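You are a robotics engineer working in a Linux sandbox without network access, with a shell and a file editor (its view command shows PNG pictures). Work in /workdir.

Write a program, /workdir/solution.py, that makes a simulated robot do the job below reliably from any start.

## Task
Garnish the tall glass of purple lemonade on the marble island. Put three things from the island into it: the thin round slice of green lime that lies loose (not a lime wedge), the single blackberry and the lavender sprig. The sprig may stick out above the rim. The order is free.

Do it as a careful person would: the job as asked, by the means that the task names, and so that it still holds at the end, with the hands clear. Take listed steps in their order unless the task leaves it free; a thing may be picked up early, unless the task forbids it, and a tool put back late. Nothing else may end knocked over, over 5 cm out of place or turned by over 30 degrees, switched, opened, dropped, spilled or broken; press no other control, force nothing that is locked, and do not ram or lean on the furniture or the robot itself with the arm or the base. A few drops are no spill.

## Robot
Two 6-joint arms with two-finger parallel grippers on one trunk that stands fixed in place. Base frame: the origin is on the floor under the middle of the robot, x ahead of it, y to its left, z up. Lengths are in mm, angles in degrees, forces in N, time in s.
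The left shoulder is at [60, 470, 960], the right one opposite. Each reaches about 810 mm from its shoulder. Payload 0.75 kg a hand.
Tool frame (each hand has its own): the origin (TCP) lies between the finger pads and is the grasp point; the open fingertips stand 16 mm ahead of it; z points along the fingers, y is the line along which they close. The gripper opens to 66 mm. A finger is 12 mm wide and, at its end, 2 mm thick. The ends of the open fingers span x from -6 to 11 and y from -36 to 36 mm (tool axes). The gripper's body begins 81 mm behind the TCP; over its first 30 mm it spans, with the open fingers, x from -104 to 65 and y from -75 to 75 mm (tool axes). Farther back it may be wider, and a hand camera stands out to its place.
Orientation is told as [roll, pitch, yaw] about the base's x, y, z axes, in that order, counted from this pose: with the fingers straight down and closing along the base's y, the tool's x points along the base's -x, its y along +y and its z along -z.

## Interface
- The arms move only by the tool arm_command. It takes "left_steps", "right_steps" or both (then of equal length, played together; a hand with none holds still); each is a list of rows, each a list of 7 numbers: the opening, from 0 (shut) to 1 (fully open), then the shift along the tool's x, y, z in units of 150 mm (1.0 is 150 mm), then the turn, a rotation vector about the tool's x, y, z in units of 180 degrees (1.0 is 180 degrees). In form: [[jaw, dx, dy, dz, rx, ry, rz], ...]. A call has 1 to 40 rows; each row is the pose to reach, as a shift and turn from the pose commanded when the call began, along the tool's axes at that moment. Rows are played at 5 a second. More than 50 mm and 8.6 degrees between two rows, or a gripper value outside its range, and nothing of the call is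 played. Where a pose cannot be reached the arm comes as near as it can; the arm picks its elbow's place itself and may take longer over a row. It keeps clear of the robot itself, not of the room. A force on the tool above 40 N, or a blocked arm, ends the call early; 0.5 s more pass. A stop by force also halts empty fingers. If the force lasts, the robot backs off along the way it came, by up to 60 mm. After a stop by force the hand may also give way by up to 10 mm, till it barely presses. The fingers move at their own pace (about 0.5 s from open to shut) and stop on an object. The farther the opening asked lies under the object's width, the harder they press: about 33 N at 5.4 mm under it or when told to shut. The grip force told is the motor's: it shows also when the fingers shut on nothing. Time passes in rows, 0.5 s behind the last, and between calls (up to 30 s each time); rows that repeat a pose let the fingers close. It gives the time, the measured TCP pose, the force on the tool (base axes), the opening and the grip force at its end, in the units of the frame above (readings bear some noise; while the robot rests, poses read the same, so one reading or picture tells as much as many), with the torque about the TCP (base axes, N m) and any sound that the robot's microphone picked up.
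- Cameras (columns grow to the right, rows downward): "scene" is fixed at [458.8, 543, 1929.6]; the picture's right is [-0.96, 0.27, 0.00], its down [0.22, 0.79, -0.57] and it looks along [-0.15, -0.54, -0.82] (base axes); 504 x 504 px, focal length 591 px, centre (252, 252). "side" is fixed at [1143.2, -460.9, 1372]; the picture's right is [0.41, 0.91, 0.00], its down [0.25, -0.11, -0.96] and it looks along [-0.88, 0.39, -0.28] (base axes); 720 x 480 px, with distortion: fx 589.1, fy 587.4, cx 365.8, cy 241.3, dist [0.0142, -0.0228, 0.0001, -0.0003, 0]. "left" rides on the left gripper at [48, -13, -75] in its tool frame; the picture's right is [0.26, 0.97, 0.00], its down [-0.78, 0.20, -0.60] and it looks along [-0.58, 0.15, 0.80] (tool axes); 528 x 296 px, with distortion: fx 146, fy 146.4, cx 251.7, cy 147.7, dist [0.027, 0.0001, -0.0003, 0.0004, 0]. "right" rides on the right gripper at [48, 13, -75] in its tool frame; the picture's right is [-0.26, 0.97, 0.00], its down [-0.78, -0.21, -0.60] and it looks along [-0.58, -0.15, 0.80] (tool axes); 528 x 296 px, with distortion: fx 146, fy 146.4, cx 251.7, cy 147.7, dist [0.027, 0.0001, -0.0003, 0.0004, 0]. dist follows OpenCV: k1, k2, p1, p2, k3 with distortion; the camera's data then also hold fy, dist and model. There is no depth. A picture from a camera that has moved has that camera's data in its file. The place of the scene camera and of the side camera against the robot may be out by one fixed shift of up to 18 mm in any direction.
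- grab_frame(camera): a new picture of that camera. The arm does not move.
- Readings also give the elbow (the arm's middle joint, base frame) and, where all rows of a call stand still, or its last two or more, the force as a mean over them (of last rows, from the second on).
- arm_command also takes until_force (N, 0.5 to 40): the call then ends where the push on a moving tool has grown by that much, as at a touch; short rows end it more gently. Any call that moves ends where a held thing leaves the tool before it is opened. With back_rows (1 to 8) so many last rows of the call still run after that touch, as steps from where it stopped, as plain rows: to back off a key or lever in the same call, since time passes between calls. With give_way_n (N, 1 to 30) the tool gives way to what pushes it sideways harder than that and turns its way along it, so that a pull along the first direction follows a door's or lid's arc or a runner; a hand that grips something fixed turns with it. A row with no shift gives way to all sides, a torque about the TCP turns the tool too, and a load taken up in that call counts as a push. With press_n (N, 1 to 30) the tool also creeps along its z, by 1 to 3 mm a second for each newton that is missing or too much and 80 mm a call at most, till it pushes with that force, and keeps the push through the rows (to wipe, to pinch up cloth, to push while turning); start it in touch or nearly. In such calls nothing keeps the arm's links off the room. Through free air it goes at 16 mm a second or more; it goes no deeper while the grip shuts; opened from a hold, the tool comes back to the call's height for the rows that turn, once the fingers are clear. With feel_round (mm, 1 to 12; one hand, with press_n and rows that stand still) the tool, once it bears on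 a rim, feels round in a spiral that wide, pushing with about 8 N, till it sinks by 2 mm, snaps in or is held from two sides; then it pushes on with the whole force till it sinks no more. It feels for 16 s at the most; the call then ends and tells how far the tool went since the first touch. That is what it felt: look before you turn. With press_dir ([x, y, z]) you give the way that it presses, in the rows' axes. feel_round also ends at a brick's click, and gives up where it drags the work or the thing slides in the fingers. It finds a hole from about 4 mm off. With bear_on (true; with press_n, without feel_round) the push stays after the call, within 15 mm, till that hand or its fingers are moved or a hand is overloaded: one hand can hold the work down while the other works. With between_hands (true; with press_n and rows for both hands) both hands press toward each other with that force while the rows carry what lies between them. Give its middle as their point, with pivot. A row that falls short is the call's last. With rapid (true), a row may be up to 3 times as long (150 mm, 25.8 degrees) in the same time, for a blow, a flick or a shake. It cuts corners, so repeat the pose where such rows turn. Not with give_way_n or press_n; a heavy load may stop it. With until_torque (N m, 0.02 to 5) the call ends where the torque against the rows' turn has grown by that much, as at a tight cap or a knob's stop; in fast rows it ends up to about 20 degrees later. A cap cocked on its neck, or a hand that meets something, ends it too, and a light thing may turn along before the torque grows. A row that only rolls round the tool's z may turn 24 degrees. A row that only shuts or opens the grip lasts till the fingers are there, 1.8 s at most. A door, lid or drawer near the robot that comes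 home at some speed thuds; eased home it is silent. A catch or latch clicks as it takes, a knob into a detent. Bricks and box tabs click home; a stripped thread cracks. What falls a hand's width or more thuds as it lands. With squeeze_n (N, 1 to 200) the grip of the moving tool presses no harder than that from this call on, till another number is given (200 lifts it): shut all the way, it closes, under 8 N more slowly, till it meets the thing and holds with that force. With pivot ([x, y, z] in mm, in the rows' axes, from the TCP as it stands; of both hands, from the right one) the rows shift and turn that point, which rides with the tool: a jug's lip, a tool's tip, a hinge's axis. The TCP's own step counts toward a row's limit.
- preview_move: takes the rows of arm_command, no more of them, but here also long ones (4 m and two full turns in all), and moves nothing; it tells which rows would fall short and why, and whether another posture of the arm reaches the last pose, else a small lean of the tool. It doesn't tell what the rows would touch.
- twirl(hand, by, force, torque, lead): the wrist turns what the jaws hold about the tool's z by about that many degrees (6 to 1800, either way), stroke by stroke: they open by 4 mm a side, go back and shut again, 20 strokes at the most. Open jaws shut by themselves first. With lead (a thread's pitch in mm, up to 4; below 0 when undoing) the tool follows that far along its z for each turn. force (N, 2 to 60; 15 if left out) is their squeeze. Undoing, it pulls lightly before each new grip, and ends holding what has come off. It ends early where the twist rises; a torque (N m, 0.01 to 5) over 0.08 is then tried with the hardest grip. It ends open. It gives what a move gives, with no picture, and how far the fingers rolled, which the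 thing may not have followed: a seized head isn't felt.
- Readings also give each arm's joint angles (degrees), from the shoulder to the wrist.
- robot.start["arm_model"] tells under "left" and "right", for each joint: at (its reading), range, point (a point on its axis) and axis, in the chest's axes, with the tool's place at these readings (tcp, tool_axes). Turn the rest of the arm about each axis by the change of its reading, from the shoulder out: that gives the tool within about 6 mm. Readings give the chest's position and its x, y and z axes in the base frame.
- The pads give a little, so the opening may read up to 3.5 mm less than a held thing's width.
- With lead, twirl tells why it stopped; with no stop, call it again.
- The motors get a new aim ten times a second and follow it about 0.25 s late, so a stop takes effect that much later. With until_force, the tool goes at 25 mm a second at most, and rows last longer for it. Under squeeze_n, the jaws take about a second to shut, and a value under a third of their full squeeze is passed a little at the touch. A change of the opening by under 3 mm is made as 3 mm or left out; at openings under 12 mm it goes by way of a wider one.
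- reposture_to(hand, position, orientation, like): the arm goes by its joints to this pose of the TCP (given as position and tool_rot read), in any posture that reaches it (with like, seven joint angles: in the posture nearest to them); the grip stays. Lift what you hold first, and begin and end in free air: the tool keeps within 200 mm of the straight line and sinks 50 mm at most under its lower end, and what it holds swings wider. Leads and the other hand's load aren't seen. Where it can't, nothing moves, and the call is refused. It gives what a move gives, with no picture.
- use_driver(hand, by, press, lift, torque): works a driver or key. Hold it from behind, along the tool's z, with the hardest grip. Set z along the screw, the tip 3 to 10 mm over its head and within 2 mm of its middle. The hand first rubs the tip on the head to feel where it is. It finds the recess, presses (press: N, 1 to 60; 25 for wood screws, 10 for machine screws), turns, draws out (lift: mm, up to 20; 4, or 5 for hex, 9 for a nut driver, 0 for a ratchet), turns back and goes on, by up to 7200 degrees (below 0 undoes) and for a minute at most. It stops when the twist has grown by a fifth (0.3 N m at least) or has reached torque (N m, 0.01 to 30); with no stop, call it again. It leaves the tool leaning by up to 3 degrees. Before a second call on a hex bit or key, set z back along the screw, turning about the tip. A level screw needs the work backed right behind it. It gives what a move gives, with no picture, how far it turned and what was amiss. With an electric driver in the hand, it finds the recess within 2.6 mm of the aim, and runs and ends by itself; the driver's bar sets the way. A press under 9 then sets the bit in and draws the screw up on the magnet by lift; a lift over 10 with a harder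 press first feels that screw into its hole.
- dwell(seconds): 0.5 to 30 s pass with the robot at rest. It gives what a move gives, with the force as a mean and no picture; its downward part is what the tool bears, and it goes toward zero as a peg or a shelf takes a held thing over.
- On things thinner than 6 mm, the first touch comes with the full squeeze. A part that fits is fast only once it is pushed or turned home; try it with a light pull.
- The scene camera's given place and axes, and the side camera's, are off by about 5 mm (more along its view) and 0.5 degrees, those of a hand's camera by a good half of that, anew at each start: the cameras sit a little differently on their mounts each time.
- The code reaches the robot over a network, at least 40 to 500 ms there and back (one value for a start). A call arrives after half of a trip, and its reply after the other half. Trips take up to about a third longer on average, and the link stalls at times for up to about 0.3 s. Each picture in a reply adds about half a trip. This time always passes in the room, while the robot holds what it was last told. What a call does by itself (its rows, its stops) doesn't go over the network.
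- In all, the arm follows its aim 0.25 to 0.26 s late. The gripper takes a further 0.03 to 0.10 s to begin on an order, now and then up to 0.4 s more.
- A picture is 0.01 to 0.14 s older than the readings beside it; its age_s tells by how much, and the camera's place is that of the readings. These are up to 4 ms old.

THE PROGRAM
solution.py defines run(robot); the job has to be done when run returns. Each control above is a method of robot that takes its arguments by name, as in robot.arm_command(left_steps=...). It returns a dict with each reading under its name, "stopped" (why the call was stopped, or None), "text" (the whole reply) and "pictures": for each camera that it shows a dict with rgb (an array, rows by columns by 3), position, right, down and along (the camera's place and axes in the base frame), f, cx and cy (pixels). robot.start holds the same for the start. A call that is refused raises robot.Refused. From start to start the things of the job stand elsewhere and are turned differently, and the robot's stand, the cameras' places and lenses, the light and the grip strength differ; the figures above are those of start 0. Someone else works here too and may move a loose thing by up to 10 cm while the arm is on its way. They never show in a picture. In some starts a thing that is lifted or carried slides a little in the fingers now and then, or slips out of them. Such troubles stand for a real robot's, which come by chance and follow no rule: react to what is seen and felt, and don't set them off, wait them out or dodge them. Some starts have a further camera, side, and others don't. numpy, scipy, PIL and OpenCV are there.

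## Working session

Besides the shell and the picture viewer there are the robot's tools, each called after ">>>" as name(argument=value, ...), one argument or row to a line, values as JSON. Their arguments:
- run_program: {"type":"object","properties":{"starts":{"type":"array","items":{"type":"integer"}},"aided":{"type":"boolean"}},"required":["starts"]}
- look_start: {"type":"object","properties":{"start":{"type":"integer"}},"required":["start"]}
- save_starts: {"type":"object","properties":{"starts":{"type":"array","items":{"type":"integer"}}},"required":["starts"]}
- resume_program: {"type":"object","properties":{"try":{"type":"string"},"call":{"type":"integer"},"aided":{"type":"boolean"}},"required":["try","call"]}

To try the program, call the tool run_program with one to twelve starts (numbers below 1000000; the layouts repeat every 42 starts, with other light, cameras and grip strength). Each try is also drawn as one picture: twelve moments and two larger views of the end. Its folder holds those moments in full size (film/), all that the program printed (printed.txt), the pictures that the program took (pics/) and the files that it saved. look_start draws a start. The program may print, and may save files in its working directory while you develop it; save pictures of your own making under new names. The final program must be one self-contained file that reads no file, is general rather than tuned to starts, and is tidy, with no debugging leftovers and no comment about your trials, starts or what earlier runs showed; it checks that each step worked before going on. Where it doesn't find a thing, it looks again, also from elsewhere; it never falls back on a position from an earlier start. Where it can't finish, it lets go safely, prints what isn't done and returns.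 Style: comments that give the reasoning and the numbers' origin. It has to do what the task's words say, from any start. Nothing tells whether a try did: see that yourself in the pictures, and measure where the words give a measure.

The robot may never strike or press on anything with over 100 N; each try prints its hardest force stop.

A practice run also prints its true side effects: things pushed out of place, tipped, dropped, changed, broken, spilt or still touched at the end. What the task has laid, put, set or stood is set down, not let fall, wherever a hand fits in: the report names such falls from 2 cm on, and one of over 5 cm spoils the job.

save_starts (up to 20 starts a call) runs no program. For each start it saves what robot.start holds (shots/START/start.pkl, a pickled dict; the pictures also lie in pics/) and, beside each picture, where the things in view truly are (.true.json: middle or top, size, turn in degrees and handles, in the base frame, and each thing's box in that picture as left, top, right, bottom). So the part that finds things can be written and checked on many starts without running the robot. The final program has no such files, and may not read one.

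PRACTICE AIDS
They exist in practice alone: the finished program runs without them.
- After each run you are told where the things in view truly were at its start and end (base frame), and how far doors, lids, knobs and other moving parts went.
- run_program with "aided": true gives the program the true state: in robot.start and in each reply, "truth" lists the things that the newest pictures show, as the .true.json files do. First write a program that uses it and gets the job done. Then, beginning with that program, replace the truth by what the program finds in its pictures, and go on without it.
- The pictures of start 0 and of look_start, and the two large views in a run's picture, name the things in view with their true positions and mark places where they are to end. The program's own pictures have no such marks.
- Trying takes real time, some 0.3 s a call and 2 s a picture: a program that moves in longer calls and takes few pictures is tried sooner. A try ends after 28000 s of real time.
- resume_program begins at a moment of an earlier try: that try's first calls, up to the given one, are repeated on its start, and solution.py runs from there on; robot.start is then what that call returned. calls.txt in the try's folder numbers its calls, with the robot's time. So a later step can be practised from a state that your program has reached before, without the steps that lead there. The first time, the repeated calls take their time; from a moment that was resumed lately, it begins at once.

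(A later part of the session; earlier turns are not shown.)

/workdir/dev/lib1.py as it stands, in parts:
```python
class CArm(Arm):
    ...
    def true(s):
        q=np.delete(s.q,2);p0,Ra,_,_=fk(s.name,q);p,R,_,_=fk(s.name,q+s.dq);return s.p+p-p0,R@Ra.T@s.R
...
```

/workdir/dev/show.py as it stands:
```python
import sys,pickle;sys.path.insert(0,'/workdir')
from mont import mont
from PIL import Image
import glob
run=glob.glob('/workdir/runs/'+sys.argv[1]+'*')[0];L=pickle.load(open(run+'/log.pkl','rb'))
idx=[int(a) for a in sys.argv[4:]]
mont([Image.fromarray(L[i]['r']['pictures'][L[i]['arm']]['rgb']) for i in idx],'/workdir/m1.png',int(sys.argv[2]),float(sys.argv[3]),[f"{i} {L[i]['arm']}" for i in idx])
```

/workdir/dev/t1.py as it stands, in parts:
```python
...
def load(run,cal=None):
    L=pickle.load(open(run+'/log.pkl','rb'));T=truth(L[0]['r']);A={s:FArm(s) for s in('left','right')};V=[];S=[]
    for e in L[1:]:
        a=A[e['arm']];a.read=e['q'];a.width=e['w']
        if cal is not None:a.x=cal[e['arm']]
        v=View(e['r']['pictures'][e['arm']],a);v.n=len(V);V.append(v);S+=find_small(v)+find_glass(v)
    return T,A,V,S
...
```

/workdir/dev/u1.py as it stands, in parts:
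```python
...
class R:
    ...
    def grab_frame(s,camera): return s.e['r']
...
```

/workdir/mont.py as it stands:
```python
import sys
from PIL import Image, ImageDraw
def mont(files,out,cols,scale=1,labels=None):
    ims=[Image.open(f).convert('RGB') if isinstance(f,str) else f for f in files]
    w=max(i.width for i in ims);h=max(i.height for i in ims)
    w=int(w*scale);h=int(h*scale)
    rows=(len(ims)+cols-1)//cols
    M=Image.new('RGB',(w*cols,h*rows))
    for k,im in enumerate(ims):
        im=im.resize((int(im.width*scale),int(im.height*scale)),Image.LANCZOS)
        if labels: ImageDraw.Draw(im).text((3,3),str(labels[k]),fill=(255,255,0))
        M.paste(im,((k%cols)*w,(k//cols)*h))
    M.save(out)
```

```bash
cd /workdir; cat > solution.py <<'E'
def run(robot):
    r = robot.dwell(seconds=0.5)
    print([(t['name'], t['centre'], t['size'], t['yaw'], t['tilt']) for t in r.get('truth', []) if 'berry' in t['name']], r['left_grip_width'])
E
for r in runs/016*; do echo == $r; grep 'lime down\|lime shut\|lime lifted\|lime release' $r/dbg.txt | cut -c1-130; awk '/===== lime/,/===== sprig/' $r/dbg.txt | grep 'score'; awk '/===== berry/,/===== lime/' $r/dbg.txt | grep 'score'; done
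```

```text
== runs/016_start0
  > lime down tcp [440.6  74.1 931. ] true [439.  64. 919.] 21.0 0 in hand [ 2.7  1.6 15.5] to glass [-7. 86.] glass err [0.2 0.7]
  > lime shut tcp [440.7  73.7 932.6] true [439.  60. 920.] 13.0 0 in hand [ 5.5  1.7 17.8] to glass [-7. 82.] glass err [0.2 0.7]
  > lime lifted tcp [441.6 104.  985.2] true [440.  90. 972.] 12.0 1 in hand [ 5.5  1.7 18.4] to glass [ -6. 112.] glass err [0.2 
   grip left score 17.7 room 31.6 z [ -0.  -50.  -86.6] x [ -0.  -86.6  50. ]
   grip left score 23.7 room 72.0 z [ 24.3  -8.9 -96.6] x [-90.8  33.  -25.9]
   grip left score 23.3 room 72.1 z [ 25.9   0.  -96.6] x [-96.6   0.  -25.9]
   grip left score 23.0 room 72.1 z [ 24.3   8.9 -96.6] x [-90.8 -33.  -25.9]
== runs/016_start22
  > lime down tcp [402.6  37.1 934.7] true [411.  31. 919.] -168.0 0 in hand [ 1.5 -1.1 18.7] to glass [-85.  53.] glass err [-5.7
  > lime shut tcp [402.2  38.  935.3] true [412.  32. 920.] -167.0 0 in hand [ 0.2 -0.4 19.2] to glass [-84.  54.] glass err [-5.7
  > lime lifted tcp [370.3  56.8 982.4] true [380.  51. 967.] -167.0 0 in hand [ 0.4 -0.2 19.1] to glass [-116.   73.] glass err [
  > lime release tcp [ 487.3  -15.6 1082.4] true [ 496.  -25. 1069.] 174.0 8 in hand [ 0.4  0.3 18.5] to glass [ 0. -3.] glass err
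   grip left score 19.4 room 31.2 z [ 52.7 -30.4 -79.3] x [-68.7  39.7 -60.9]
   grip left score 3.9 room 11.1 z [-17.1 -47.  -86.6] x [-29.6 -81.4  50. ]
== runs/016_start3
  > lime down tcp [409.3 126.5 934.4] true [411. 124. 919.] 35.0 0 in hand [ 7.5 -1.8 13.7] to glass [-85.  46.] glass err [ 3.7 -
  > lime shut tcp [409.6 126.7 934.9] true [413. 125. 919.] 32.0 0 in hand [ 6.6 -0.5 14.9] to glass [-83.  47.] glass err [ 3.7 -
  > lime lifted tcp [374.9 137.5 982.5] true [378. 136. 967.] 32.0 0 in hand [ 6.7 -0.4 14.4] to glass [-118.   58.] glass err [ 3
  > lime release tcp [ 497.6   77.9 1085.6] true [ 498.   75. 1070.] 10.0 2 in hand [ 7.1 -1.9 14. ] to glass [ 2. -3.] glass err 
   grip left score 19.2 room 25.1 z [ 57.2 -20.8 -79.3] x [-74.6  27.1 -60.9]
   grip left score 24.8 room 32.8 z [ 12.3  -4.5 -99.1] x [-93.2  33.9 -13.1]
== runs/016_start31
  > lime down tcp [448.6 277.5 932. ] true [452. 270. 919.] -124.0 0 in hand [-1.2 -6.9 13.7] to glass [  6. 192.] glass err [-5.8
  > lime shut tcp [449.2 277.7 934.3] true [454. 278. 919.] -123.0 0 in hand [-0.5  1.1 16. ] to glass [  8. 200.] glass err [-5.8
  > lime lifted tcp [432.6 279.5 992.4] true [437. 280. 977.] -123.0 0 in hand [-0.1  1.1 15.9] to glass [ -9. 202.] glass err [-5
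  > lime release tcp [ 438.9   78.7 1084.9] true [ 445.   76. 1071.] -158.0 10 in hand [ 0.2  2.5 15.2] to glass [-1. -2.] glass e
   grip left score 23.8 room 69.3 z [ 22.4 -12.9 -96.6] x [-83.7  48.3 -25.9]
   grip left score 23.5 room 69.3 z [ 25.5  -4.5 -96.6] x [-95.1  16.8 -25.9]
   grip left score 22.6 room 57.1 z [ 24.3   8.9 -96.6] x [-90.8 -33.  -25.9]
== runs/016_start5
  > lime down tcp [318.8 153.9 931.8] true [318. 149. 919.] 2.0 0 in hand [ 1.5 -4.9 12.7] to glass [-78. 121.] glass err [0.3 0.1
  > lime shut tcp [319.9 154.9 931.7] true [319. 154. 919.] 2.0 0 in hand [ 2.4 -1.  12.5] to glass [-77. 126.] glass err [0.3 0.1
  > lime lifted tcp [315.5 158.  991.3] true [315. 157. 979.] 3.0 0 in hand [ 1.8 -1.  12.2] to glass [-81. 129.] glass err [0.3 0
  > lime release tcp [ 395.3   28.3 1084.7] true [ 396.   22. 1075.] -40.0 18 in hand [-0.9 -3.2 11.1] to glass [ 0. -6.] glass er
   grip left score 24.4 room 33.1 z [ 12.9  -2.3 -99.1] x [-97.6  17.2 -13.1]
   grip left score 22.9 room 71.9 z [ 22.4  12.9 -96.6] x [-83.7 -48.3 -25.9]
== runs/016_start7
  > lime down tcp [363.4 109.9 933. ] true [365. 109. 919.] 41.0 0 in hand [ 4.  -1.2 13.5] to glass [-81.  81.] glass err [-1.2 -
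  > lime shut tcp [363.  109.2 933.4] true [365. 111. 919.] 41.0 0 in hand [ 3.5  1.4 14.2] to glass [-81.  83.] glass err [-1.2 -
  > lime lifted tcp [339.8 103.9 988. ] true [342. 105. 974.] 41.0 0 in hand [ 3.2  0.8 13.8] to glass [-104.   77.] glass err [-1
  > lime release tcp [ 443.6   29.6 1085.2] true [ 446.   26. 1072.] -18.0 7 in hand [ 2.9 -0.6 13.6] to glass [ 0. -2.] glass err
   grip left score 21.2 room 24.7 z [ 37.7   6.6 -92.4] x [-91.  -16.  -38.3]
   grip left score 23.2 room 88.3 z [   0.    0. -100.] x [ -0. 100.   0.]
```

>>> resume_program(
  try="016_start0",
  call=51,
  aided=true,
)

```text
start 0: the program ran to its end; ended at 98 s after 1 calls; force stops 0; side effects: blackberry broken; picture: runs/017_start0/film.png
truly, at the start (base frame, mm): lime slice middle [439.0, 64.0, 919.0], turned 21.0 degrees; tall cocktail glass middle [446.0, -22.0, 994.0], turned 90.0 degrees; blackberry middle [472.0, 249.0, 927.0], turned -45.0 degrees; lavender sprig middle [354.0, -389.0, 898.0], turned -113.0 degrees; large shaker tin middle [365.0, 438.0, 1003.0], turned 90.0 degrees; small glass jug middle [438.0, 554.0, 948.0], turned 90.0 degrees; small shaker tin middle [596.0, 513.0, 977.0], turned 90.0 degrees; copper teapot handle middle [643.0, -498.0, 1091.0], turned to -0.0 degrees (shut -124.0, open 124.0); small glass lid middle [643.0, -498.0, 1046.0], turned 90.0 degrees; ribbed glass teapot middle [633.0, -482.0, 975.0], turned 123.0 degrees; black napkin middle [578.0, 626.0, 917.0], its own corners [[671.0, 560.0, 916.0], [672.0, 566.0, 917.0], [664.0, 564.0, 918.0], [664.0, 566.0, 919.0]], 26% lying open; sugar syrup cup middle [641.0, 356.0, 965.0], turned 90.0 degrees; wide glass lid middle [609.0, 616.0, 935.0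], turned 90.0 degrees; long bar spoon middle [607.0, 673.0, 921.0], turned -175.0 degrees; vodka bottle middle [480.0, 843.0, 1067.0], turned 82.0 degrees; round glass teapot middle [682.0, -345.0, 961.0], turned 118.0 degrees
truly, at the end (base frame, mm): lime slice middle [439.0, 64.0, 919.0], turned 21.0 degrees; tall cocktail glass middle [446.0, -22.0, 994.0], turned 90.0 degrees; blackberry middle [472.0, 248.0, 927.0], turned -45.0 degrees; lavender sprig middle [354.0, -389.0, 898.0], turned -113.0 degrees; large shaker tin middle [365.0, 438.0, 1003.0], turned 90.0 degrees; sugar syrup cup middle [641.0, 356.0, 965.0], turned 90.0 degrees; bamboo chopping board middle [687.0, 213.0, 926.0], turned 96.0 degrees; lime wedge middle [608.0, 59.0, 950.0], turned -130.0 degrees; ice cube middle [427.0, -12.0, 1041.0], turned -120.0 degrees; ice cube middle [458.0, -16.0, 1038.0], turned 27.0 degrees; amber glass middle [728.0, 284.0, 965.0], turned 90.0 degrees; lemon slice middle [697.0, 105.0, 953.0], turned -170.0 degrees; lemon slice middle [695.0, 95.0, 960.0], turned -120.0 degrees; lemon slice middle [698.0, 99.0, 947.0], turned 140.0 degrees; lemon slice middle [699.0, 101.0, 940.0], turned 90.0 degrees; small shaker tin middle [596.0, 513.0, 977.0], turned 90.0 degrees
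truly, parts that move: copper teapot handle turns from -124 (shut) to 124 (open) degrees: -0 at the start, -0 to -0 on the way, -0 at the end; island linen drawer slides from 0 (shut) to 400 (open) mm: 0 at the start, 0 to 0 on the way, 0 at the end
[('blackberry', [472.0, 248.0, 927.0], [21.0, 21.0, 24.0], -45.0, 0)] 29.8
```

>>> resume_program(
  try="016_start0",
  call=67,
  aided=true,
)

```text
start 0: the program ran to its end; ended at 121 s after 1 calls; force stops 0; side effects: blackberry broken; blackberry is still touched; picture: runs/018_start0/film.png
truly, at the start (base frame, mm): lime slice middle [439.0, 64.0, 919.0], turned 21.0 degrees; tall cocktail glass middle [446.0, -22.0, 994.0], turned 90.0 degrees; blackberry middle [472.0, 249.0, 927.0], turned -45.0 degrees; lavender sprig middle [354.0, -389.0, 898.0], turned -113.0 degrees; large shaker tin middle [365.0, 438.0, 1003.0], turned 90.0 degrees; small glass jug middle [438.0, 554.0, 948.0], turned 90.0 degrees; small shaker tin middle [596.0, 513.0, 977.0], turned 90.0 degrees; copper teapot handle middle [643.0, -498.0, 1091.0], turned to -0.0 degrees (shut -124.0, open 124.0); small glass lid middle [643.0, -498.0, 1046.0], turned 90.0 degrees; ribbed glass teapot middle [633.0, -482.0, 975.0], turned 123.0 degrees; black napkin middle [578.0, 626.0, 917.0], its own corners [[671.0, 560.0, 916.0], [672.0, 566.0, 917.0], [664.0, 564.0, 918.0], [664.0, 566.0, 919.0]], 26% lying open; sugar syrup cup middle [641.0, 356.0, 965.0], turned 90.0 degrees; wide glass lid middle [609.0, 616.0, 935.0], turned 90.0 degrees; long bar spoon middle [607.0, 673.0, 921.0], turned -175.0 degrees; vodka bottle middle [480.0, 843.0, 1067.0], turned 82.0 degrees; round glass teapot middle [682.0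, -345.0, 961.0], turned 118.0 degrees
truly, at the end (base frame, mm): lime slice middle [439.0, 64.0, 919.0], turned 21.0 degrees; tall cocktail glass middle [446.0, -22.0, 994.0], turned 90.0 degrees; blackberry middle [472.0, 249.0, 927.0], turned -45.0 degrees; lavender sprig middle [354.0, -389.0, 898.0], turned -113.0 degrees; sugar syrup cup middle [641.0, 356.0, 965.0], turned 90.0 degrees; bamboo chopping board middle [687.0, 213.0, 926.0], turned 96.0 degrees; large shaker tin middle [365.0, 438.0, 1003.0], turned 90.0 degrees; lime wedge middle [608.0, 59.0, 950.0], turned -130.0 degrees; amber glass middle [728.0, 284.0, 965.0], turned 90.0 degrees; lemon slice middle [697.0, 105.0, 953.0], turned -170.0 degrees; lemon slice middle [699.0, 101.0, 940.0], turned 90.0 degrees; lemon slice middle [698.0, 99.0, 947.0], turned 140.0 degrees; lemon slice middle [695.0, 95.0, 960.0], turned -120.0 degrees; lemon middle [748.0, 190.0, 963.0], turned 107.0 degrees; ice cube middle [458.0, -16.0, 1038.0], turned 27.0 degrees; ice cube middle [427.0, -12.0, 1041.0], turned -120.0 degrees
truly, parts that move: copper teapot handle turns from -124 (shut) to 124 (open) degrees: -0 at the start, -0 to -0 on the way, -0 at the end
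[('blackberry', [472.0, 249.0, 927.0], [21.0, 21.0, 24.0], -45.0, 0)] 14.7
```

```bash
cd /workdir; cat > solution.py <<'E'
def run(robot):
    def g(w, n=1, **k):
        r = robot.arm_command(left_steps=[[w/66,0,0,0,0,0,0]]*n, **k)
        b=[(t['centre'], t['yaw'], t['tilt']) for t in r.get('truth', []) if 'berry' in t['name']]
        print(w, k, r['t'], r['left_grip_width'], r['left_grasp_force'], r['stopped'], b)
    for k in range(8):
        g(0, 3, squeeze_n=2); g(0, 3)
        g(44, 3)
        robot.arm_command(left_steps=[[44/66,0,0,0,0,0,10/180]]*2)
E
```

```text
(no output)
```

>>> resume_program(
  try="016_start0",
  call=47,
  aided=true,
)

```text
start 0: the program ran to its end; ended at 144 s after 32 calls; force stops 0; side effects: blackberry broken; picture: runs/019_start0/film.png
truly, at the start (base frame, mm): lime slice middle [439.0, 64.0, 919.0], turned 21.0 degrees; tall cocktail glass middle [446.0, -22.0, 994.0], turned 90.0 degrees; blackberry middle [472.0, 249.0, 927.0], turned -45.0 degrees; lavender sprig middle [354.0, -389.0, 898.0], turned -113.0 degrees; large shaker tin middle [365.0, 438.0, 1003.0], turned 90.0 degrees; small glass jug middle [438.0, 554.0, 948.0], turned 90.0 degrees; small shaker tin middle [596.0, 513.0, 977.0], turned 90.0 degrees; copper teapot handle middle [643.0, -498.0, 1091.0], turned to -0.0 degrees (shut -124.0, open 124.0); small glass lid middle [643.0, -498.0, 1046.0], turned 90.0 degrees; ribbed glass teapot middle [633.0, -482.0, 975.0], turned 123.0 degrees; black napkin middle [578.0, 626.0, 917.0], its own corners [[671.0, 560.0, 916.0], [672.0, 566.0, 917.0], [664.0, 564.0, 918.0], [664.0, 566.0, 919.0]], 26% lying open; sugar syrup cup middle [641.0, 356.0, 965.0], turned 90.0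 degrees; wide glass lid middle [609.0, 616.0, 935.0], turned 90.0 degrees; long bar spoon middle [607.0, 673.0, 921.0], turned -175.0 degrees; vodka bottle middle [480.0, 843.0, 1067.0], turned 82.0 degrees; round glass teapot middle [682.0, -345.0, 961.0], turned 118.0 degrees
truly, at the end (base frame, mm): lime slice middle [439.0, 64.0, 919.0], turned 21.0 degrees; tall cocktail glass middle [446.0, -22.0, 994.0], turned 90.0 degrees; blackberry middle [474.0, 246.0, 927.0], turned -70.0 degrees; lavender sprig middle [354.0, -389.0, 898.0], turned -113.0 degrees; sugar syrup cup middle [641.0, 356.0, 965.0], turned 90.0 degrees; bamboo chopping board middle [687.0, 213.0, 926.0], turned 96.0 degrees; large shaker tin middle [365.0, 438.0, 1003.0], turned 90.0 degrees; lime wedge middle [608.0, 59.0, 950.0], turned -130.0 degrees; amber glass middle [728.0, 284.0, 965.0], turned 90.0 degrees; lemon slice middle [697.0, 105.0, 953.0], turned -170.0 degrees; lemon slice middle [699.0, 101.0, 940.0], turned 90.0 degrees; lemon slice middle [698.0, 99.0, 947.0], turned 140.0 degrees; lemon slice middle [695.0, 95.0, 960.0], turned -120.0 degrees; lemon middle [748.0, 190.0, 963.0], turned 107.0 degrees; ice cube middle [458.0, -16.0, 1038.0], turned 27.0 degrees; ice cube middle [427.0, -12.0, 1041.0], turned -120.0 degrees
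truly, parts that move: copper teapot handle turns from -124 (shut) to 124 (open) degrees: -0 at the start, -0 to -0 on the way, -0 at the end; island linen drawer slides from 0 (shut) to 400 (open) mm: 0 at the start, 0 to 0 on the way, 0 at the end
0 {'squeeze_n': 2} 91.5 16.9 9.6 None [([472.0, 248.0, 927.0], -45.0, 0)]
0 {} 93.2 14.9 3.6 None [([472.0, 248.0, 927.0], -45.0, 0)]
44 {} 94.6 43.9 0.1 None [([472.0, 249.0, 927.0], -45.0, 0)]
0 {'squeeze_n': 2} 99.2 14.1 2.6 None [([472.0, 247.0, 927.0], -46.0, 1)]
0 {} 100.4 14.1 3.4 None [([472.0, 247.0, 927.0], -46.0, 1)]
44 {} 101.8 44.1 0.1 None [([472.0, 247.0, 927.0], -46.0, 0)]
0 {'squeeze_n': 2} 106.2 14.5 3.9 None [([472.0, 248.0, 927.0], -47.0, 0)]
0 {} 107.3 14.5 3.4 None [([472.0, 248.0, 927.0], -48.0, 0)]
44 {} 108.7 44.5 0.1 None [([472.0, 248.0, 927.0], -48.0, 0)]
0 {'squeeze_n': 2} 112.9 14.8 3.6 None [([473.0, 248.0, 927.0], -48.0, 0)]
0 {} 114.1 14.8 4.0 None [([473.0, 248.0, 927.0], -48.0, 0)]
44 {} 115.5 43.8 0.1 None [([473.0, 248.0, 927.0], -48.0, 0)]
0 {'squeeze_n': 2} 120.0 13.8 2.3 None [([474.0, 248.0, 927.0], -51.0, 0)]
0 {} 121.2 14.0 2.6 None [([474.0, 248.0, 927.0], -51.0, 0)]
44 {} 122.5 44.0 0.0 None [([474.0, 248.0, 927.0], -51.0, 1)]
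0 {'squeeze_n': 2} 126.7 14.8 2.2 None [([473.0, 247.0, 927.0], -56.0, 1)]
0 {} 127.9 14.7 2.1 None [([473.0, 247.0, 927.0], -57.0, 1)]
44 {} 129.3 43.7 0.1 None [([473.0, 247.0, 927.0], -57.0, 1)]
0 {'squeeze_n': 2} 133.2 16.1 1.3 None [([473.0, 247.0, 927.0], -57.0, 1)]
0 {} 135.1 13.7 2.5 None [([474.0, 246.0, 927.0], -65.0, 3)]
44 {} 136.5 43.7 0.1 None [([474.0, 247.0, 927.0], -66.0, 2)]
0 {'squeeze_n': 2} 140.9 13.8 2.7 None [([474.0, 246.0, 927.0], -70.0, 1)]
0 {} 142.1 13.8 3.3 None [([474.0, 246.0, 927.0], -70.0, 1)]
44 {} 143.4 43.8 0.2 None [([474.0, 246.0, 927.0], -70.0, 2)]
```

```bash
cd /workdir; cat > solution.py <<'E'
def run(robot):
    s=[1]
    def g(w, polls, **k):
        s[0]*=-1
        r = robot.arm_command(left_steps=[[w/66,0.004*s[0],0,0,0,0,0]], **k)
        out=[(r['t'], r['left_grip_width'], r['left_grasp_force'])]
        for _ in range(polls):
            r=robot.grab_frame(camera='right'); out.append((r['t'], r['left_grip_width'], r['left_grasp_force']))
        print(w, k, ' '.join('%.1f:%.1f/%.1f'%o for o in out))
    g(28, 8, squeeze_n=1)
    g(0, 25, squeeze_n=1)
    g(0, 6, squeeze_n=2)
    g(28, 6)
    g(0, 25, squeeze_n=1)
E
```

```text
(no output)
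```

>>> resume_program(
  try="016_start0",
  call=47,
)

```text
start 0: the program crashed; ended at 91 s after 2 calls; force stops 0; side effects: none; picture: runs/020_start0/film.png
truly, at the start (base frame, mm): lime slice middle [439.0, 64.0, 919.0], turned 21.0 degrees; tall cocktail glass middle [446.0, -22.0, 994.0], turned 90.0 degrees; blackberry middle [472.0, 249.0, 927.0], turned -45.0 degrees; lavender sprig middle [354.0, -389.0, 898.0], turned -113.0 degrees; large shaker tin middle [365.0, 438.0, 1003.0], turned 90.0 degrees; small glass jug middle [438.0, 554.0, 948.0], turned 90.0 degrees; small shaker tin middle [596.0, 513.0, 977.0], turned 90.0 degrees; copper teapot handle middle [643.0, -498.0, 1091.0], turned to -0.0 degrees (shut -124.0, open 124.0); small glass lid middle [643.0, -498.0, 1046.0], turned 90.0 degrees; ribbed glass teapot middle [633.0, -482.0, 975.0], turned 123.0 degrees; black napkin middle [578.0, 626.0, 917.0], its own corners [[671.0, 560.0, 916.0], [672.0, 566.0, 917.0], [664.0, 564.0, 918.0], [664.0, 566.0, 919.0]], 26% lying open; sugar syrup cup middle [641.0, 356.0, 965.0], turned 90.0 degrees; wide glass lid middle [609.0, 616.0, 935.0], turned 90.0 degrees; long bar spoon middle [607.0, 673.0, 921.0], turned -175.0 degrees; vodka bottle middle [480.0, 843.0, 1067.0], turned 82.0 degrees; round glass teapot middle [682.0, -345.0, 961.0], turned 118.0 degrees
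truly, at the end (base frame, mm): lime slice middle [439.0, 64.0, 919.0], turned 21.0 degrees; tall cocktail glass middle [446.0, -22.0, 994.0], turned 90.0 degrees; blackberry middle [472.0, 249.0, 927.0], turned -45.0 degrees; lavender sprig middle [354.0, -389.0, 898.0], turned -113.0 degrees; sugar syrup cup middle [641.0, 356.0, 965.0], turned 90.0 degrees; bamboo chopping board middle [687.0, 213.0, 926.0], turned 96.0 degrees; large shaker tin middle [365.0, 438.0, 1003.0], turned 90.0 degrees; lime wedge middle [608.0, 59.0, 950.0], turned -130.0 degrees; amber glass middle [728.0, 284.0, 965.0], turned 90.0 degrees; lemon slice middle [697.0, 105.0, 953.0], turned -170.0 degrees; lemon slice middle [699.0, 101.0, 940.0], turned 90.0 degrees; lemon slice middle [698.0, 99.0, 947.0], turned 140.0 degrees; lemon slice middle [695.0, 95.0, 960.0], turned -120.0 degrees; ice cube middle [458.0, -16.0, 1038.0], turned 27.0 degrees; lemon middle [748.0, 190.0, 963.0], turned 107.0 degrees; ice cube middle [427.0, -12.0, 1041.0], turned -120.0 degrees
truly, parts that move: copper teapot handle turns from -124 (shut) to 124 (open) degrees: -0 at the start, -0 to -0 on the way, -0 at the end
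Traceback (most recent call last):
  File "solution.py", line 10, in run
    g(28, 8, squeeze_n=1)
    ~^^^^^^^^^^^^^^^^^^^^
  File "solution.py", line 8, in g
    r=robot.grab_frame(camera='right'); out.append((r['t'], r['left_grip_width'], r['left_grasp_force']))
                                                    ~^^^^^
KeyError: 't'
```

```bash
cd /workdir; cat > solution.py <<'E'
def run(robot):
    s=[1]
    def g(w, polls, **k):
        out=[]
        for i in range(polls):
            s[0]*=-1
            r = robot.arm_command(left_steps=[[w/66,0.004*s[0],0,0,0,0,0]], **(k if i==0 else {}))
            out.append((r['t'], r['left_grip_width'], r['left_grasp_force']))
            if r['stopped']: print(r['stopped'])
        print(w, k, ' '.join('%.1f:%.1f/%.1f'%o for o in out))
    g(28, 3, squeeze_n=1)
    for k in range(3):
        g(0, 5, squeeze_n=1)
        g(28, 2)
    g(0, 5, squeeze_n=1)
    g(0, 4, squeeze_n=2)
    g(0, 4, squeeze_n=3)
E
```

```text
(no output)
```

>>> resume_program(
  try="016_start0",
  call=47,
)

```text
start 0: the program ran to its end; ended at 123 s after 37 calls; force stops 0; side effects: blackberry broken; blackberry is still touched; picture: runs/021_start0/film.png
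truly, at the start (base frame, mm): lime slice middle [439.0, 64.0, 919.0], turned 21.0 degrees; tall cocktail glass middle [446.0, -22.0, 994.0], turned 90.0 degrees; blackberry middle [472.0, 249.0, 927.0], turned -45.0 degrees; lavender sprig middle [354.0, -389.0, 898.0], turned -113.0 degrees; large shaker tin middle [365.0, 438.0, 1003.0], turned 90.0 degrees; small glass jug middle [438.0, 554.0, 948.0], turned 90.0 degrees; small shaker tin middle [596.0, 513.0, 977.0], turned 90.0 degrees; copper teapot handle middle [643.0, -498.0, 1091.0], turned to -0.0 degrees (shut -124.0, open 124.0); small glass lid middle [643.0, -498.0, 1046.0], turned 90.0 degrees; ribbed glass teapot middle [633.0, -482.0, 975.0], turned 123.0 degrees; black napkin middle [578.0, 626.0, 917.0], its own corners [[671.0, 560.0, 916.0], [672.0, 566.0, 917.0], [664.0, 564.0, 918.0], [664.0, 566.0, 919.0]], 26% lying open; sugar syrup cup middle [641.0, 356.0, 965.0], turned 90.0 degrees; wide glass lid middle [609.0, 616.0, 935.0], turned 90.0 degrees; long bar spoon middle [607.0, 673.0, 921.0], turned -175.0 degrees; vodka bottle middle [480.0, 843.0, 1067.0], turned 82.0 degrees; round glass teapot middle [682.0, -345.0, 961.0], turned 118.0 degrees
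truly, at the end (base frame, mm): lime slice middle [439.0, 64.0, 919.0], turned 21.0 degrees; tall cocktail glass middle [446.0, -22.0, 994.0], turned 90.0 degrees; blackberry middle [472.0, 248.0, 927.0], turned -46.0 degrees; lavender sprig middle [354.0, -389.0, 898.0], turned -113.0 degrees; sugar syrup cup middle [641.0, 356.0, 965.0], turned 90.0 degrees; bamboo chopping board middle [687.0, 213.0, 926.0], turned 96.0 degrees; large shaker tin middle [365.0, 438.0, 1003.0], turned 90.0 degrees; lime wedge middle [608.0, 59.0, 950.0], turned -130.0 degrees; amber glass middle [728.0, 284.0, 965.0], turned 90.0 degrees; lemon slice middle [697.0, 105.0, 953.0], turned -170.0 degrees; lemon slice middle [699.0, 101.0, 940.0], turned 90.0 degrees; lemon slice middle [698.0, 99.0, 947.0], turned 140.0 degrees; lemon slice middle [695.0, 95.0, 960.0], turned -120.0 degrees; ice cube middle [458.0, -16.0, 1038.0], turned 27.0 degrees; lemon middle [748.0, 190.0, 963.0], turned 107.0 degrees; ice cube middle [427.0, -12.0, 1041.0], turned -120.0 degrees
truly, parts that move: copper teapot handle turns from -124 (shut) to 124 (open) degrees: -0 at the start, -0 to -0 on the way, -0 at the end
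28 {'squeeze_n': 1} 90.5:26.0/0.0 91.8:25.8/0.1 93.1:25.8/0.1
0 {'squeeze_n': 1} 94.3:20.2/1.0 95.1:20.2/1.3 96.0:20.2/1.5 96.7:20.2/1.3 97.5:20.2/0.9
28 {} 98.5:28.2/0.0 99.3:28.2/0.1
0 {'squeeze_n': 1} 100.7:19.1/2.7 101.5:19.1/2.7 102.2:19.1/3.2 103.0:19.1/3.0 103.8:19.1/2.8
28 {} 104.8:28.1/0.1 105.6:28.1/0.0
0 {'squeeze_n': 1} 106.8:19.8/1.8 107.5:19.7/1.1 108.3:19.7/2.0 109.1:19.7/1.6 109.9:19.7/1.7
28 {} 110.9:27.7/0.0 111.7:27.7/0.2
0 {'squeeze_n': 1} 112.8:18.6/5.1 114.2:14.7/9.3 115.5:14.2/2.8 116.2:14.2/3.4 117.0:14.2/2.9
0 {'squeeze_n': 2} 117.8:14.2/3.1 118.6:14.2/3.4 119.4:14.2/3.1 120.2:14.2/3.0
0 {'squeeze_n': 3} 120.9:14.2/3.4 121.7:14.2/2.7 122.5:14.2/3.1 123.3:14.2/3.1
```

```bash
cd /workdir; cat > solution.py <<'E'
def run(robot):
    def g(w, n=2, **k):
        r = robot.arm_command(left_steps=[[w/66,0,0,0,0,0,0]]*n, **k)
        if r['stopped']: print(r['stopped'])
        return '%.1f:%.1f/%.1f '%(w, r['left_grip_width'], r['left_grasp_force'])
    for k in range(8):
        print(''.join(g(w) for w in (25.5, 22.3, 19.1, 19.1, 30)))
        robot.arm_command(left_steps=[[30/66,0,0,0,0,0,12/180]]*2)
    for last in (20.5, 20, 19.5, 18.5, 18, 17.5, 19.1, 20):
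        print(''.join(g(w) for w in (last+3.2, last, last, 30)))
E
python3 - <<'E'
import json,glob,collections
c=collections.Counter()
for f in glob.glob('/workdir/shots/*/pics/*scene*.true.json'):
    d=json.load(open(f))
    for t in (d if isinstance(d,list) else d.get('things',d)):
        if t['name'] in ('blackberry','lime slice','lavender sprig','tall cocktail glass'): c[t['name'],tuple(t['size']), t['tilt'] if t['name']!='lavender sprig' else 0]+=1
print(c)
E
```

```text
Counter({('lime slice', (40.0, 39.0, 8.0), 0): 39, ('tall cocktail glass', (80.0, 80.0, 158.0), 0): 39, ('blackberry', (21.0, 21.0, 24.0), 0): 39, ('lavender sprig', (205.0, 33.0, 39.0), 0): 39})
```

>>> resume_program(
  try="016_start0",
  call=47,
)

```text
start 0: the program ran to its end; ended at 175 s after 80 calls; force stops 0; side effects: none; picture: runs/022_start0/film.png
truly, at the start (base frame, mm): lime slice middle [439.0, 64.0, 919.0], turned 21.0 degrees; tall cocktail glass middle [446.0, -22.0, 994.0], turned 90.0 degrees; blackberry middle [472.0, 249.0, 927.0], turned -45.0 degrees; lavender sprig middle [354.0, -389.0, 898.0], turned -113.0 degrees; large shaker tin middle [365.0, 438.0, 1003.0], turned 90.0 degrees; small glass jug middle [438.0, 554.0, 948.0], turned 90.0 degrees; small shaker tin middle [596.0, 513.0, 977.0], turned 90.0 degrees; copper teapot handle middle [643.0, -498.0, 1091.0], turned to -0.0 degrees (shut -124.0, open 124.0); small glass lid middle [643.0, -498.0, 1046.0], turned 90.0 degrees; ribbed glass teapot middle [633.0, -482.0, 975.0], turned 123.0 degrees; black napkin middle [578.0, 626.0, 917.0], its own corners [[671.0, 560.0, 916.0], [672.0, 566.0, 917.0], [664.0, 564.0, 918.0], [664.0, 566.0, 919.0]], 26% lying open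; sugar syrup cup middle [641.0, 356.0, 965.0], turned 90.0 degrees; wide glass lid middle [609.0, 616.0, 935.0], turned 90.0 degrees; long bar spoon middle [607.0, 673.0, 921.0], turned -175.0 degrees; vodka bottle middle [480.0, 843.0, 1067.0], turned 82.0 degrees; round glass teapot middle [682.0, -345.0, 961.0], turned 118.0 degrees
truly, at the end (base frame, mm): lime slice middle [439.0, 64.0, 919.0], turned 21.0 degrees; tall cocktail glass middle [446.0, -22.0, 994.0], turned 90.0 degrees; blackberry middle [476.0, 249.0, 927.0], turned -49.0 degrees; lavender sprig middle [354.0, -389.0, 898.0], turned -113.0 degrees; sugar syrup cup middle [641.0, 356.0, 965.0], turned 90.0 degrees; bamboo chopping board middle [687.0, 213.0, 926.0], turned 96.0 degrees; large shaker tin middle [365.0, 438.0, 1003.0], turned 90.0 degrees; lime wedge middle [608.0, 59.0, 950.0], turned -130.0 degrees; amber glass middle [728.0, 284.0, 965.0], turned 90.0 degrees; lemon slice middle [697.0, 105.0, 953.0], turned -170.0 degrees; lemon slice middle [699.0, 101.0, 940.0], turned 90.0 degrees; lemon slice middle [698.0, 99.0, 947.0], turned 140.0 degrees; lemon slice middle [695.0, 95.0, 960.0], turned -120.0 degrees; ice cube middle [458.0, -16.0, 1038.0], turned 27.0 degrees; lemon middle [748.0, 190.0, 963.0], turned 107.0 degrees; ice cube middle [427.0, -12.0, 1041.0], turned -120.0 degrees
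truly, parts that move: copper teapot handle turns from -124 (shut) to 124 (open) degrees: -0 at the start, -0 to -0 on the way, -0 at the end
stopped in row 2 (left hand): the held thing left the tool; the commanded pose is now the measured one
25.5:25.0/0.0 22.3:22.0/0.0 19.1:18.3/3.6 19.1:18.3/3.8 30.0:30.3/0.2 
25.5:25.3/0.2 22.3:22.3/0.3 19.1:17.8/3.5 19.1:17.8/3.4 30.0:29.8/0.1 
25.5:25.8/0.0 22.3:21.8/0.0 19.1:19.2/1.6 19.1:19.2/1.5 30.0:30.2/0.0 
25.5:25.2/0.0 22.3:22.2/0.0 19.1:17.9/2.8 19.1:17.9/3.6 30.0:29.9/0.0 
25.5:25.9/0.1 22.3:21.9/0.0 19.1:19.2/0.9 19.1:19.2/1.3 30.0:30.2/0.1 
25.5:25.2/0.1 22.3:22.2/0.2 19.1:18.0/3.1 19.1:18.0/4.0 30.0:30.0/0.0 
25.5:26.0/0.2 22.3:22.0/0.0 19.1:19.2/1.0 19.1:19.2/0.9 30.0:30.2/0.0 
25.5:25.2/0.1 22.3:22.2/0.1 19.1:18.1/3.9 19.1:18.1/3.5 30.0:30.1/0.1 
23.7:24.1/0.1 20.5:20.1/0.0 20.5:20.1/0.1 30.0:30.1/0.1 
23.2:23.1/0.0 20.0:20.1/0.0 20.0:20.1/0.0 30.0:30.1/0.1 
22.7:23.1/0.0 19.5:19.4/1.1 19.5:19.4/0.9 30.0:30.4/0.1 
21.7:21.4/0.0 18.5:18.8/1.1 18.5:18.8/1.2 30.0:29.8/0.1 
21.2:20.8/0.0 18.0:18.5/2.0 18.0:18.5/1.9 30.0:30.5/0.1 
stopped in row 2 (left hand): the held thing left the tool; the commanded pose is now the measured one
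20.7:20.5/0.1 17.5:17.5/3.2 17.5:17.5/3.8 30.0:30.5/0.1 
22.3:22.5/0.0 19.1:17.6/3.3 19.1:17.7/3.6 30.0:29.7/0.0 
23.2:23.7/0.0 20.0:19.7/0.0 20.0:19.7/0.0 30.0:29.7/0.1
```

```bash
cd /workdir; for s in 0 22 31; do echo == $s; grep -B7 'does not show between' runs/016_start$s/dbg.txt | grep 'pic\|SETB\|grip left sc\|grip right sc' | cut -c1-160; done; awk '/===== sprig/,0' runs/016_start22/dbg.txt | grep 'tip\|sprig\|lie\|insertion\|score' | cut -c1-250 | head -24
```

```text
== 0
   pic 157 right [('sprig', 0.36, [319.0, -469.0])]
   pic 158 right []
SETBACK the lavender sprig does not show between the fingers
   pic 161 right [('sprig', 0.4, [331.0, -450.0])]
   pic 162 right []
SETBACK the lavender sprig does not show between the fingers
   pic 165 right []
   pic 166 right []
SETBACK the lavender sprig does not show between the fingers
== 22
   pic 37 right [('sprig', 0.44, [558.0, -128.0])]
   pic 38 right []
SETBACK the lavender sprig does not show between the fingers
   pic 41 right [('sprig', 0.45, [558.0, -128.0])]
   pic 42 right []
SETBACK the lavender sprig does not show between the fingers
== 31
   pic 25 left [('berry', 0.33, [429.0, 274.0]), ('lime', 0.33, [438.0, 271.0])]
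   pic 26 left [('berry', 0.34, [428.0, 276.0])]
SETBACK the lime slice does not show between the fingers
===== sprig
   pic 35 right [('berry', 0.51, [450.0, 51.0]), ('sprig', 0.81, [556.0, -130.0])]
   pic 36 right [('berry', 0.29, [745.0, -164.0]), ('sprig', 0.87, [552.0, -131.0])]
   lie [ 552.  -131.7  926.5] [71.8 60.8 33.9] [ 618.    -1.6 1020.2] [array([24., 32., 36.,  0.,  0.], dtype=float32), array([24., 10., 24., 36., 38.], dtype=float32)]
   grip right score 10.1 room 27.9 z [ 48.9  41.4 -76.8] x [-58.6 -49.6 -64.1]
   pic 37 right [('sprig', 0.44, [558.0, -128.0])]
  > sprig seen [ 552.  -131.7  926.5] track [ 551.8 -131.7  926.9] tcp [ 525.5 -156.4  983.5] true [ 523. -200.  927.] 65.0 160 in hand [ 59.2 -31.5  24.6] to glass [  27. -178.] glass err [-7.1  0.4]
  > sprig seen [ 552.  -131.7  926.5] track [ 551.8 -131.7  926.9] tcp [ 544.2 -138.2  957.7] true [ 523. -200.  927.] 65.0 160 in hand [ 62.6 -33.5 -12.8] to glass [  27. -178.] glass err [-7.1  0.4]
SETBACK the lavender sprig does not show between the fingers
   pic 39 right [('berry', 0.52, [450.0, 50.0]), ('sprig', 0.81, [555.0, -130.0])]
   pic 40 right [('berry', 0.26, [744.0, -163.0]), ('sprig', 0.87, [551.0, -132.0])]
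   lie [ 551.3 -131.8  926.8] [72.8 62.4 28.6] [698.4 -42.6 907.1] [array([48., 47., 29., 31., 10.], dtype=float32), array([22., 23., 33., 33., 12.], dtype=float32)]
   grip right score 3.9 room 24.2 z [ 45.3  38.8 -80.3] x [-61.  -52.2 -59.6]
   pic 41 right [('sprig', 0.45, [558.0, -128.0])]
  > sprig seen [ 551.3 -131.8  926.8] track [ 551.1 -131.9  927.1] tcp [ 525.7 -153.9  976.8] true [ 523. -200.  927.] 65.0 160 in hand [ 54.9 -33.9  21.4] to glass [  27. -178.] glass err [-7.9 -0. ]
  > sprig seen [ 551.3 -131.8  926.8] track [ 551.1 -131.9  927.1] tcp [ 540.4 -139.4  956. ] true [ 523. -200.  927.] 65.0 160 in hand [ 59.6 -34.8  -7.8] to glass [  27. -178.] glass err [-7.9 -0. ]
SETBACK the lavender sprig does not show between the fingers
   pic 43 right [('berry', 0.53, [450.0, 50.0]), ('sprig', 0.78, [555.0, -130.0]), ('glass', 0.48, [629.0, -137.0])]
   pic 44 right [('berry', 0.25, [744.0, -164.0]), ('sprig', 0.87, [551.0, -131.0])]
   lie [ 550.9 -131.8  927.1] [72.5 62.2 29.5] [699.5 -44.9 909.2] [array([25., 24., 25., 30., 30.], dtype=float32), array([46., 43., 46., 26., 28.], dtype=float32)]
   grip right score 1.5 room 8.4 z [ 25.4  15.1 -95.5] x [-82.2 -48.7 -29.5]
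   pic 45 right [('sprig', 0.75, [555.0, -130.0])]
  > sprig seen [ 553.3 -130.4  927. ] track [ 551.2 -131.7  927. ] tcp [ 540.3 -136.7  995. ] true [ 523. -200.  927.] 65.0 160 in hand [ 65.1 -45.8  50.9] to glass [  27. -178.] glass err [-8.  -0.1]
   pic 46 right [('sprig', 0.72, [556.0, -129.0])]
```

```bash
cd /workdir; python3 dev/show.py 016_start22 2 1.6 35 36 37 38 45 46
```

```text
(no output)
```

View /workdir/m1.png

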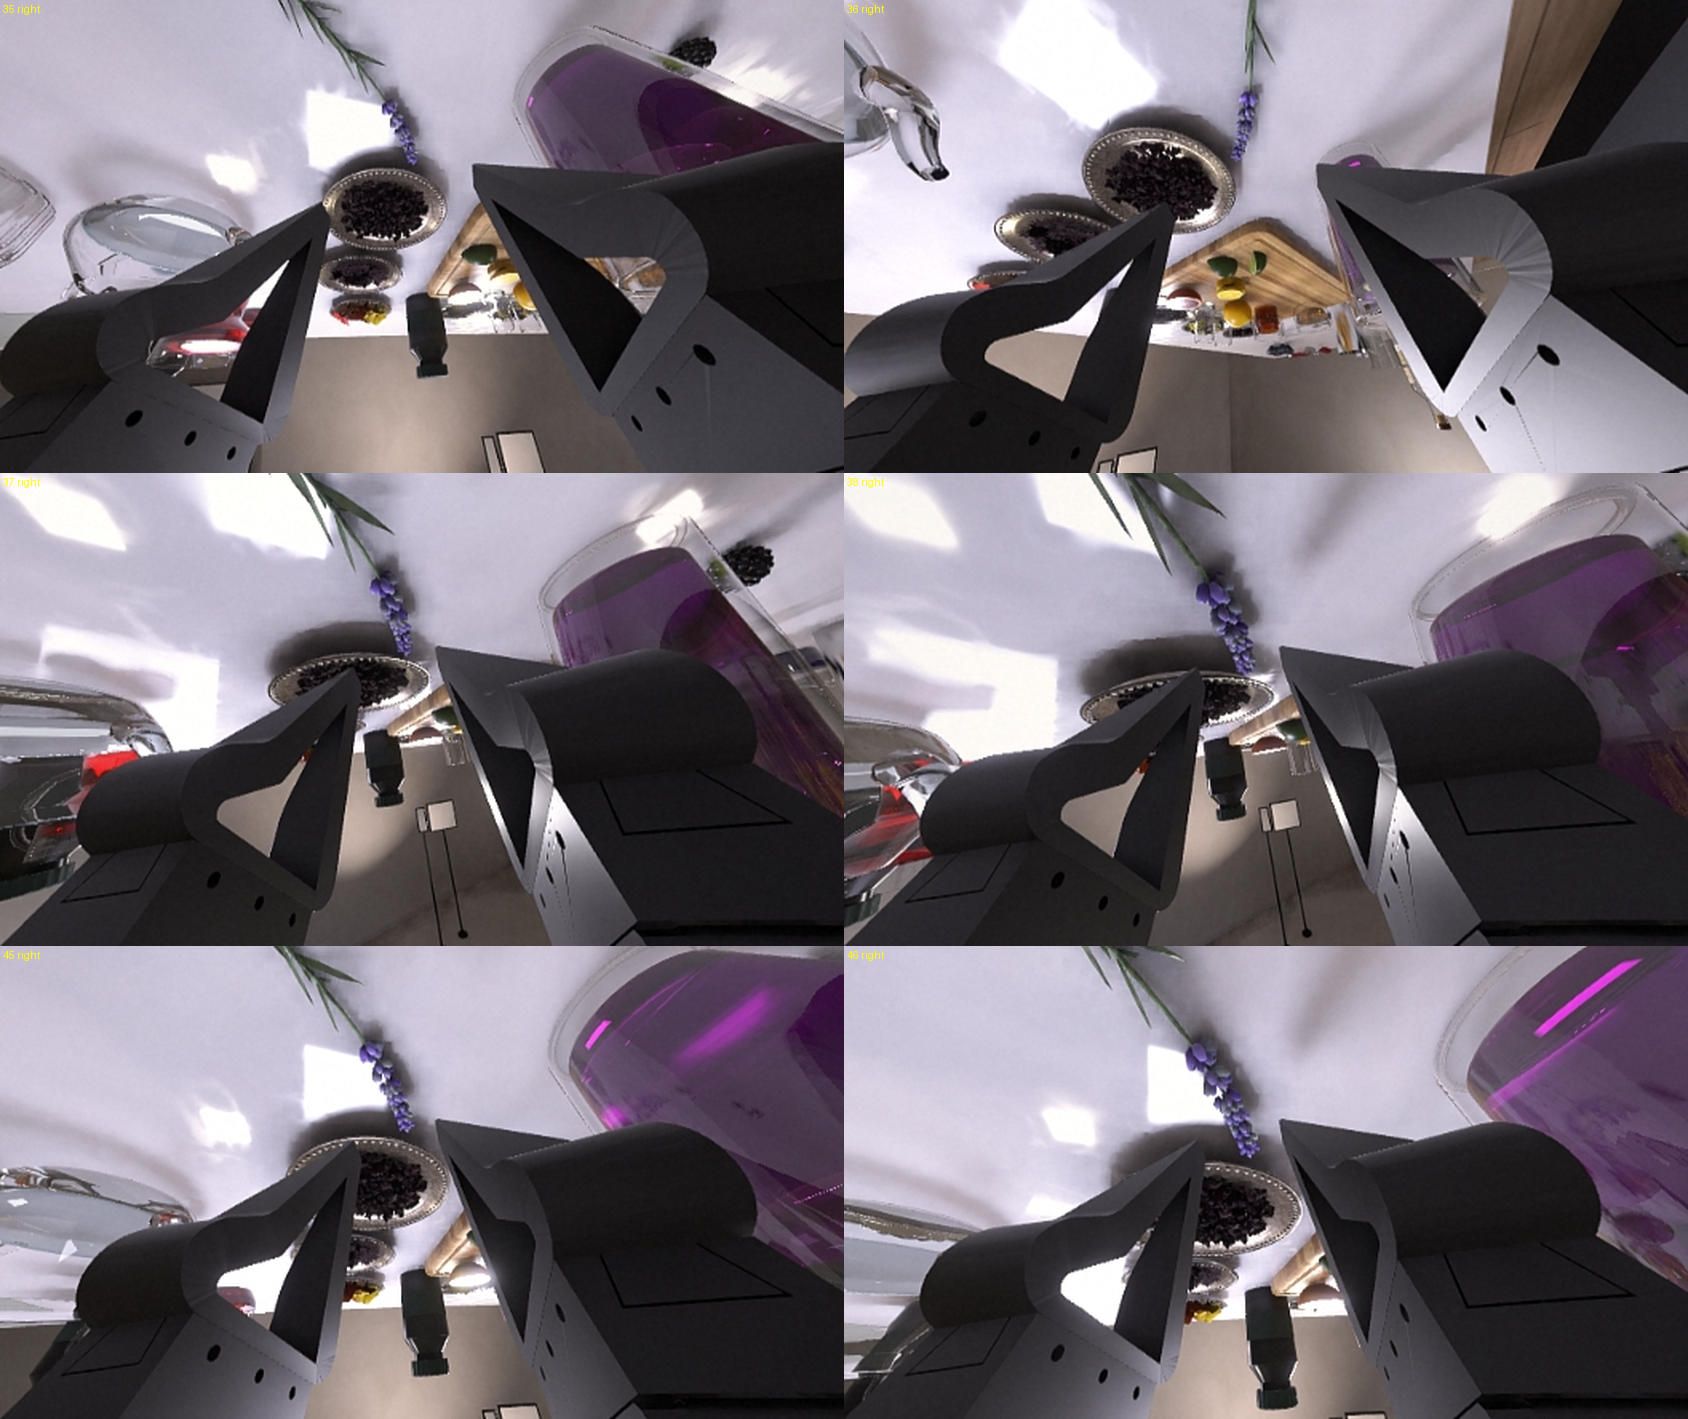

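```bash
cd /workdir; python3 dev/show.py 016_start0 3 1.0 155 156 157 158 161 165; cp m1.png m2.png; python3 dev/show.py 016_start31 3 1.0 24 25 26; python3 -c "
from PIL import Image
a,b=Image.open('m2.png'),Image.open('m1.png');c=Image.new('RGB',(a.width,a.height+b.height));c.paste(a,(0,0));c.paste(b,(0,a.height));c.save('m1.png')"; awk '/===== sprig/,0' runs/016_start0/dbg.txt | grep 'tip\|sprig\|lie\|insertion\|score' | cut -c1-250 | head -40 | tail -32
```

```text
SETBACK the lavender sprig does not show between the fingers
   pic 159 right [('sprig', 0.57, [322.0, -452.0])]
   pic 160 right [('sprig', 0.63, [324.0, -460.0]), ('glass', 0.55, [449.0, -20.0])]
   lie [ 327.4 -454.2  898.5] [41.3 90.1 13.6] [ 393.7 -295.1  870.3] [array([0., 0., 0., 0., 0.], dtype=float32), array([68., 56., 32., 37., 52.], dtype=float32)]
   grip right score 23.7 room 57.5 z [  5.7  12.3 -99.1] x [41.3 90.1 13.6]
   pic 161 right [('sprig', 0.4, [331.0, -450.0])]
  > sprig seen [ 327.4 -454.2  898.5] track [ 327.3 -454.2  898.8] tcp [ 325.4 -459.4  967.1] true [ 354. -389.  898.] -113.0 33 in hand [65.5 -3.9 79.1] to glass [ -92. -367.] glass err [-0.8  1. ]
  > sprig seen [ 327.4 -454.2  898.5] track [ 327.3 -454.2  898.7] tcp [ 326.6 -455.4  929.1] true [ 354. -389.  898.] -113.0 33 in hand [66.7 -2.8 40.9] to glass [ -92. -367.] glass err [-0.8  1. ]
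SETBACK the lavender sprig does not show between the fingers
   pic 163 right [('sprig', 0.54, [321.0, -455.0])]
   pic 164 right [('sprig', 0.55, [324.0, -462.0]), ('glass', 0.48, [449.0, -19.0])]
   lie [ 327.3 -454.6  898. ] [39.  90.5 17.1] [ 396.4 -294.3  884.4] [array([0., 0., 0., 0., 0.], dtype=float32), array([63., 52., 25., 22., 58.], dtype=float32)]
   grip right score 20.3 room 52.3 z [ -7.  -16.2 -98.4] x [-38.9 -90.4  17.7]
  > sprig seen [ 327.3 -454.6  898. ] track [ 327.3 -454.6  897.9] tcp [ 335.  -433.   965.9] true [ 354. -389.  898.] -113.0 33 in hand [-59.2  -0.3  58.3] to glass [ -92. -367.] glass err [-0.8  0.9]
  > sprig seen [ 327.3 -454.6  898. ] track [ 327.3 -454.6  897.9] tcp [ 332.9 -440.5  929.2] true [ 354. -389.  898.] -113.0 33 in hand [-60.3   0.8  20.8] to glass [ -92. -367.] glass err [-0.8  0.9]
SETBACK the lavender sprig does not show between the fingers
   pic 167 right [('sprig', 0.56, [323.0, -452.0])]
   pic 168 right [('sprig', 0.64, [324.0, -460.0]), ('glass', 0.53, [449.0, -19.0])]
   lie [ 327.5 -454.6  897.8] [38.2 90.7 17.6] [ 393.1 -298.8  858.4] [array([61., 71., 59., 31.,  4.], dtype=float32), array([0., 0., 0., 0., 0.], dtype=float32)]
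   grip right score 16.9 room 22.7 z [ 19.5  46.3 -86.5] x [-33.6 -79.7 -50.2]
   pic 169 right [('sprig', 0.66, [316.0, -477.0])]
  > sprig seen [ 329.  -453.8  900. ] track [ 327.3 -454.6  900. ] tcp [ 316.2 -480.6  961.4] true [ 354. -389.  898.] -113.0 33 in hand [-54.3  -0.3 104.3] to glass [ -92. -367.] glass err [-0.8  0.9]
   pic 170 right [('sprig', 0.61, [316.0, -474.0])]
  > sprig seen [ 331.5 -447.3  902.9] track [ 327.  -454.7  902.9] tcp [ 325.5 -462.3  929.5] true [ 354. -389.  898.] -113.0 33 in hand [-52.2   2.6  66.7] to glass [ -92. -367.] glass err [-0.8  0.9]
  > sprig down tcp [ 333.3 -445.1  915.1] true [ 354. -389.  898.] -113.0 33 in hand [-43.3   2.7  44.6] to glass [ -92. -367.] glass err [-0.8  0.9]
  > sprig shut tcp [ 332.5 -444.7  914.5] true [ 361. -392.  899.] -117.0 26 in hand [-43.9  -6.2  43.1] to glass [ -85. -370.] glass err [-0.8  0.9]
  > sprig lifted tcp [ 319.8 -472.9  966.4] true [ 347. -420.  950.] -116.0 26 in hand [-43.5  -5.4  43.4] to glass [ -99. -398.] glass err [-0.8  0.9]
   insertion lean 16.0 off -25.0 room 45.4 [  57.5   13.1   43.5  -24.    73.1 -147.8] [  56.6   12.    76.6  -32.8   44.3 -130.9]
   tip [-118.8   -1.1  126.8] -> [-142.1   -7.2   92.2] [47.  0. 48. 88.] [np.float64(-50.0), np.float64(-100.0)]
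  > sprig measured tcp [ 402.8  -87.6 1282.1] true [ 410.  -75. 1221.] -53.0 83 in hand [-43.4  -0.7  45.3] to glass [-36. -53.] glass err [-0.8  0.9]
   insertion lean 8.0 off -25.0 room 49.4 [  59.5   16.    44.3  -33.    64.7 -147.6] [  58.9   12.6   81.2  -50.7   38.8 -119.8]
  > sprig entry tcp [ 425.2  -40.1 1253.1] true [ 444.  -30. 1194.] -128.0 94 in hand [-43.1  -0.7  45.7] to glass [-2. -8.] glass err [-0.8  1. ]
```

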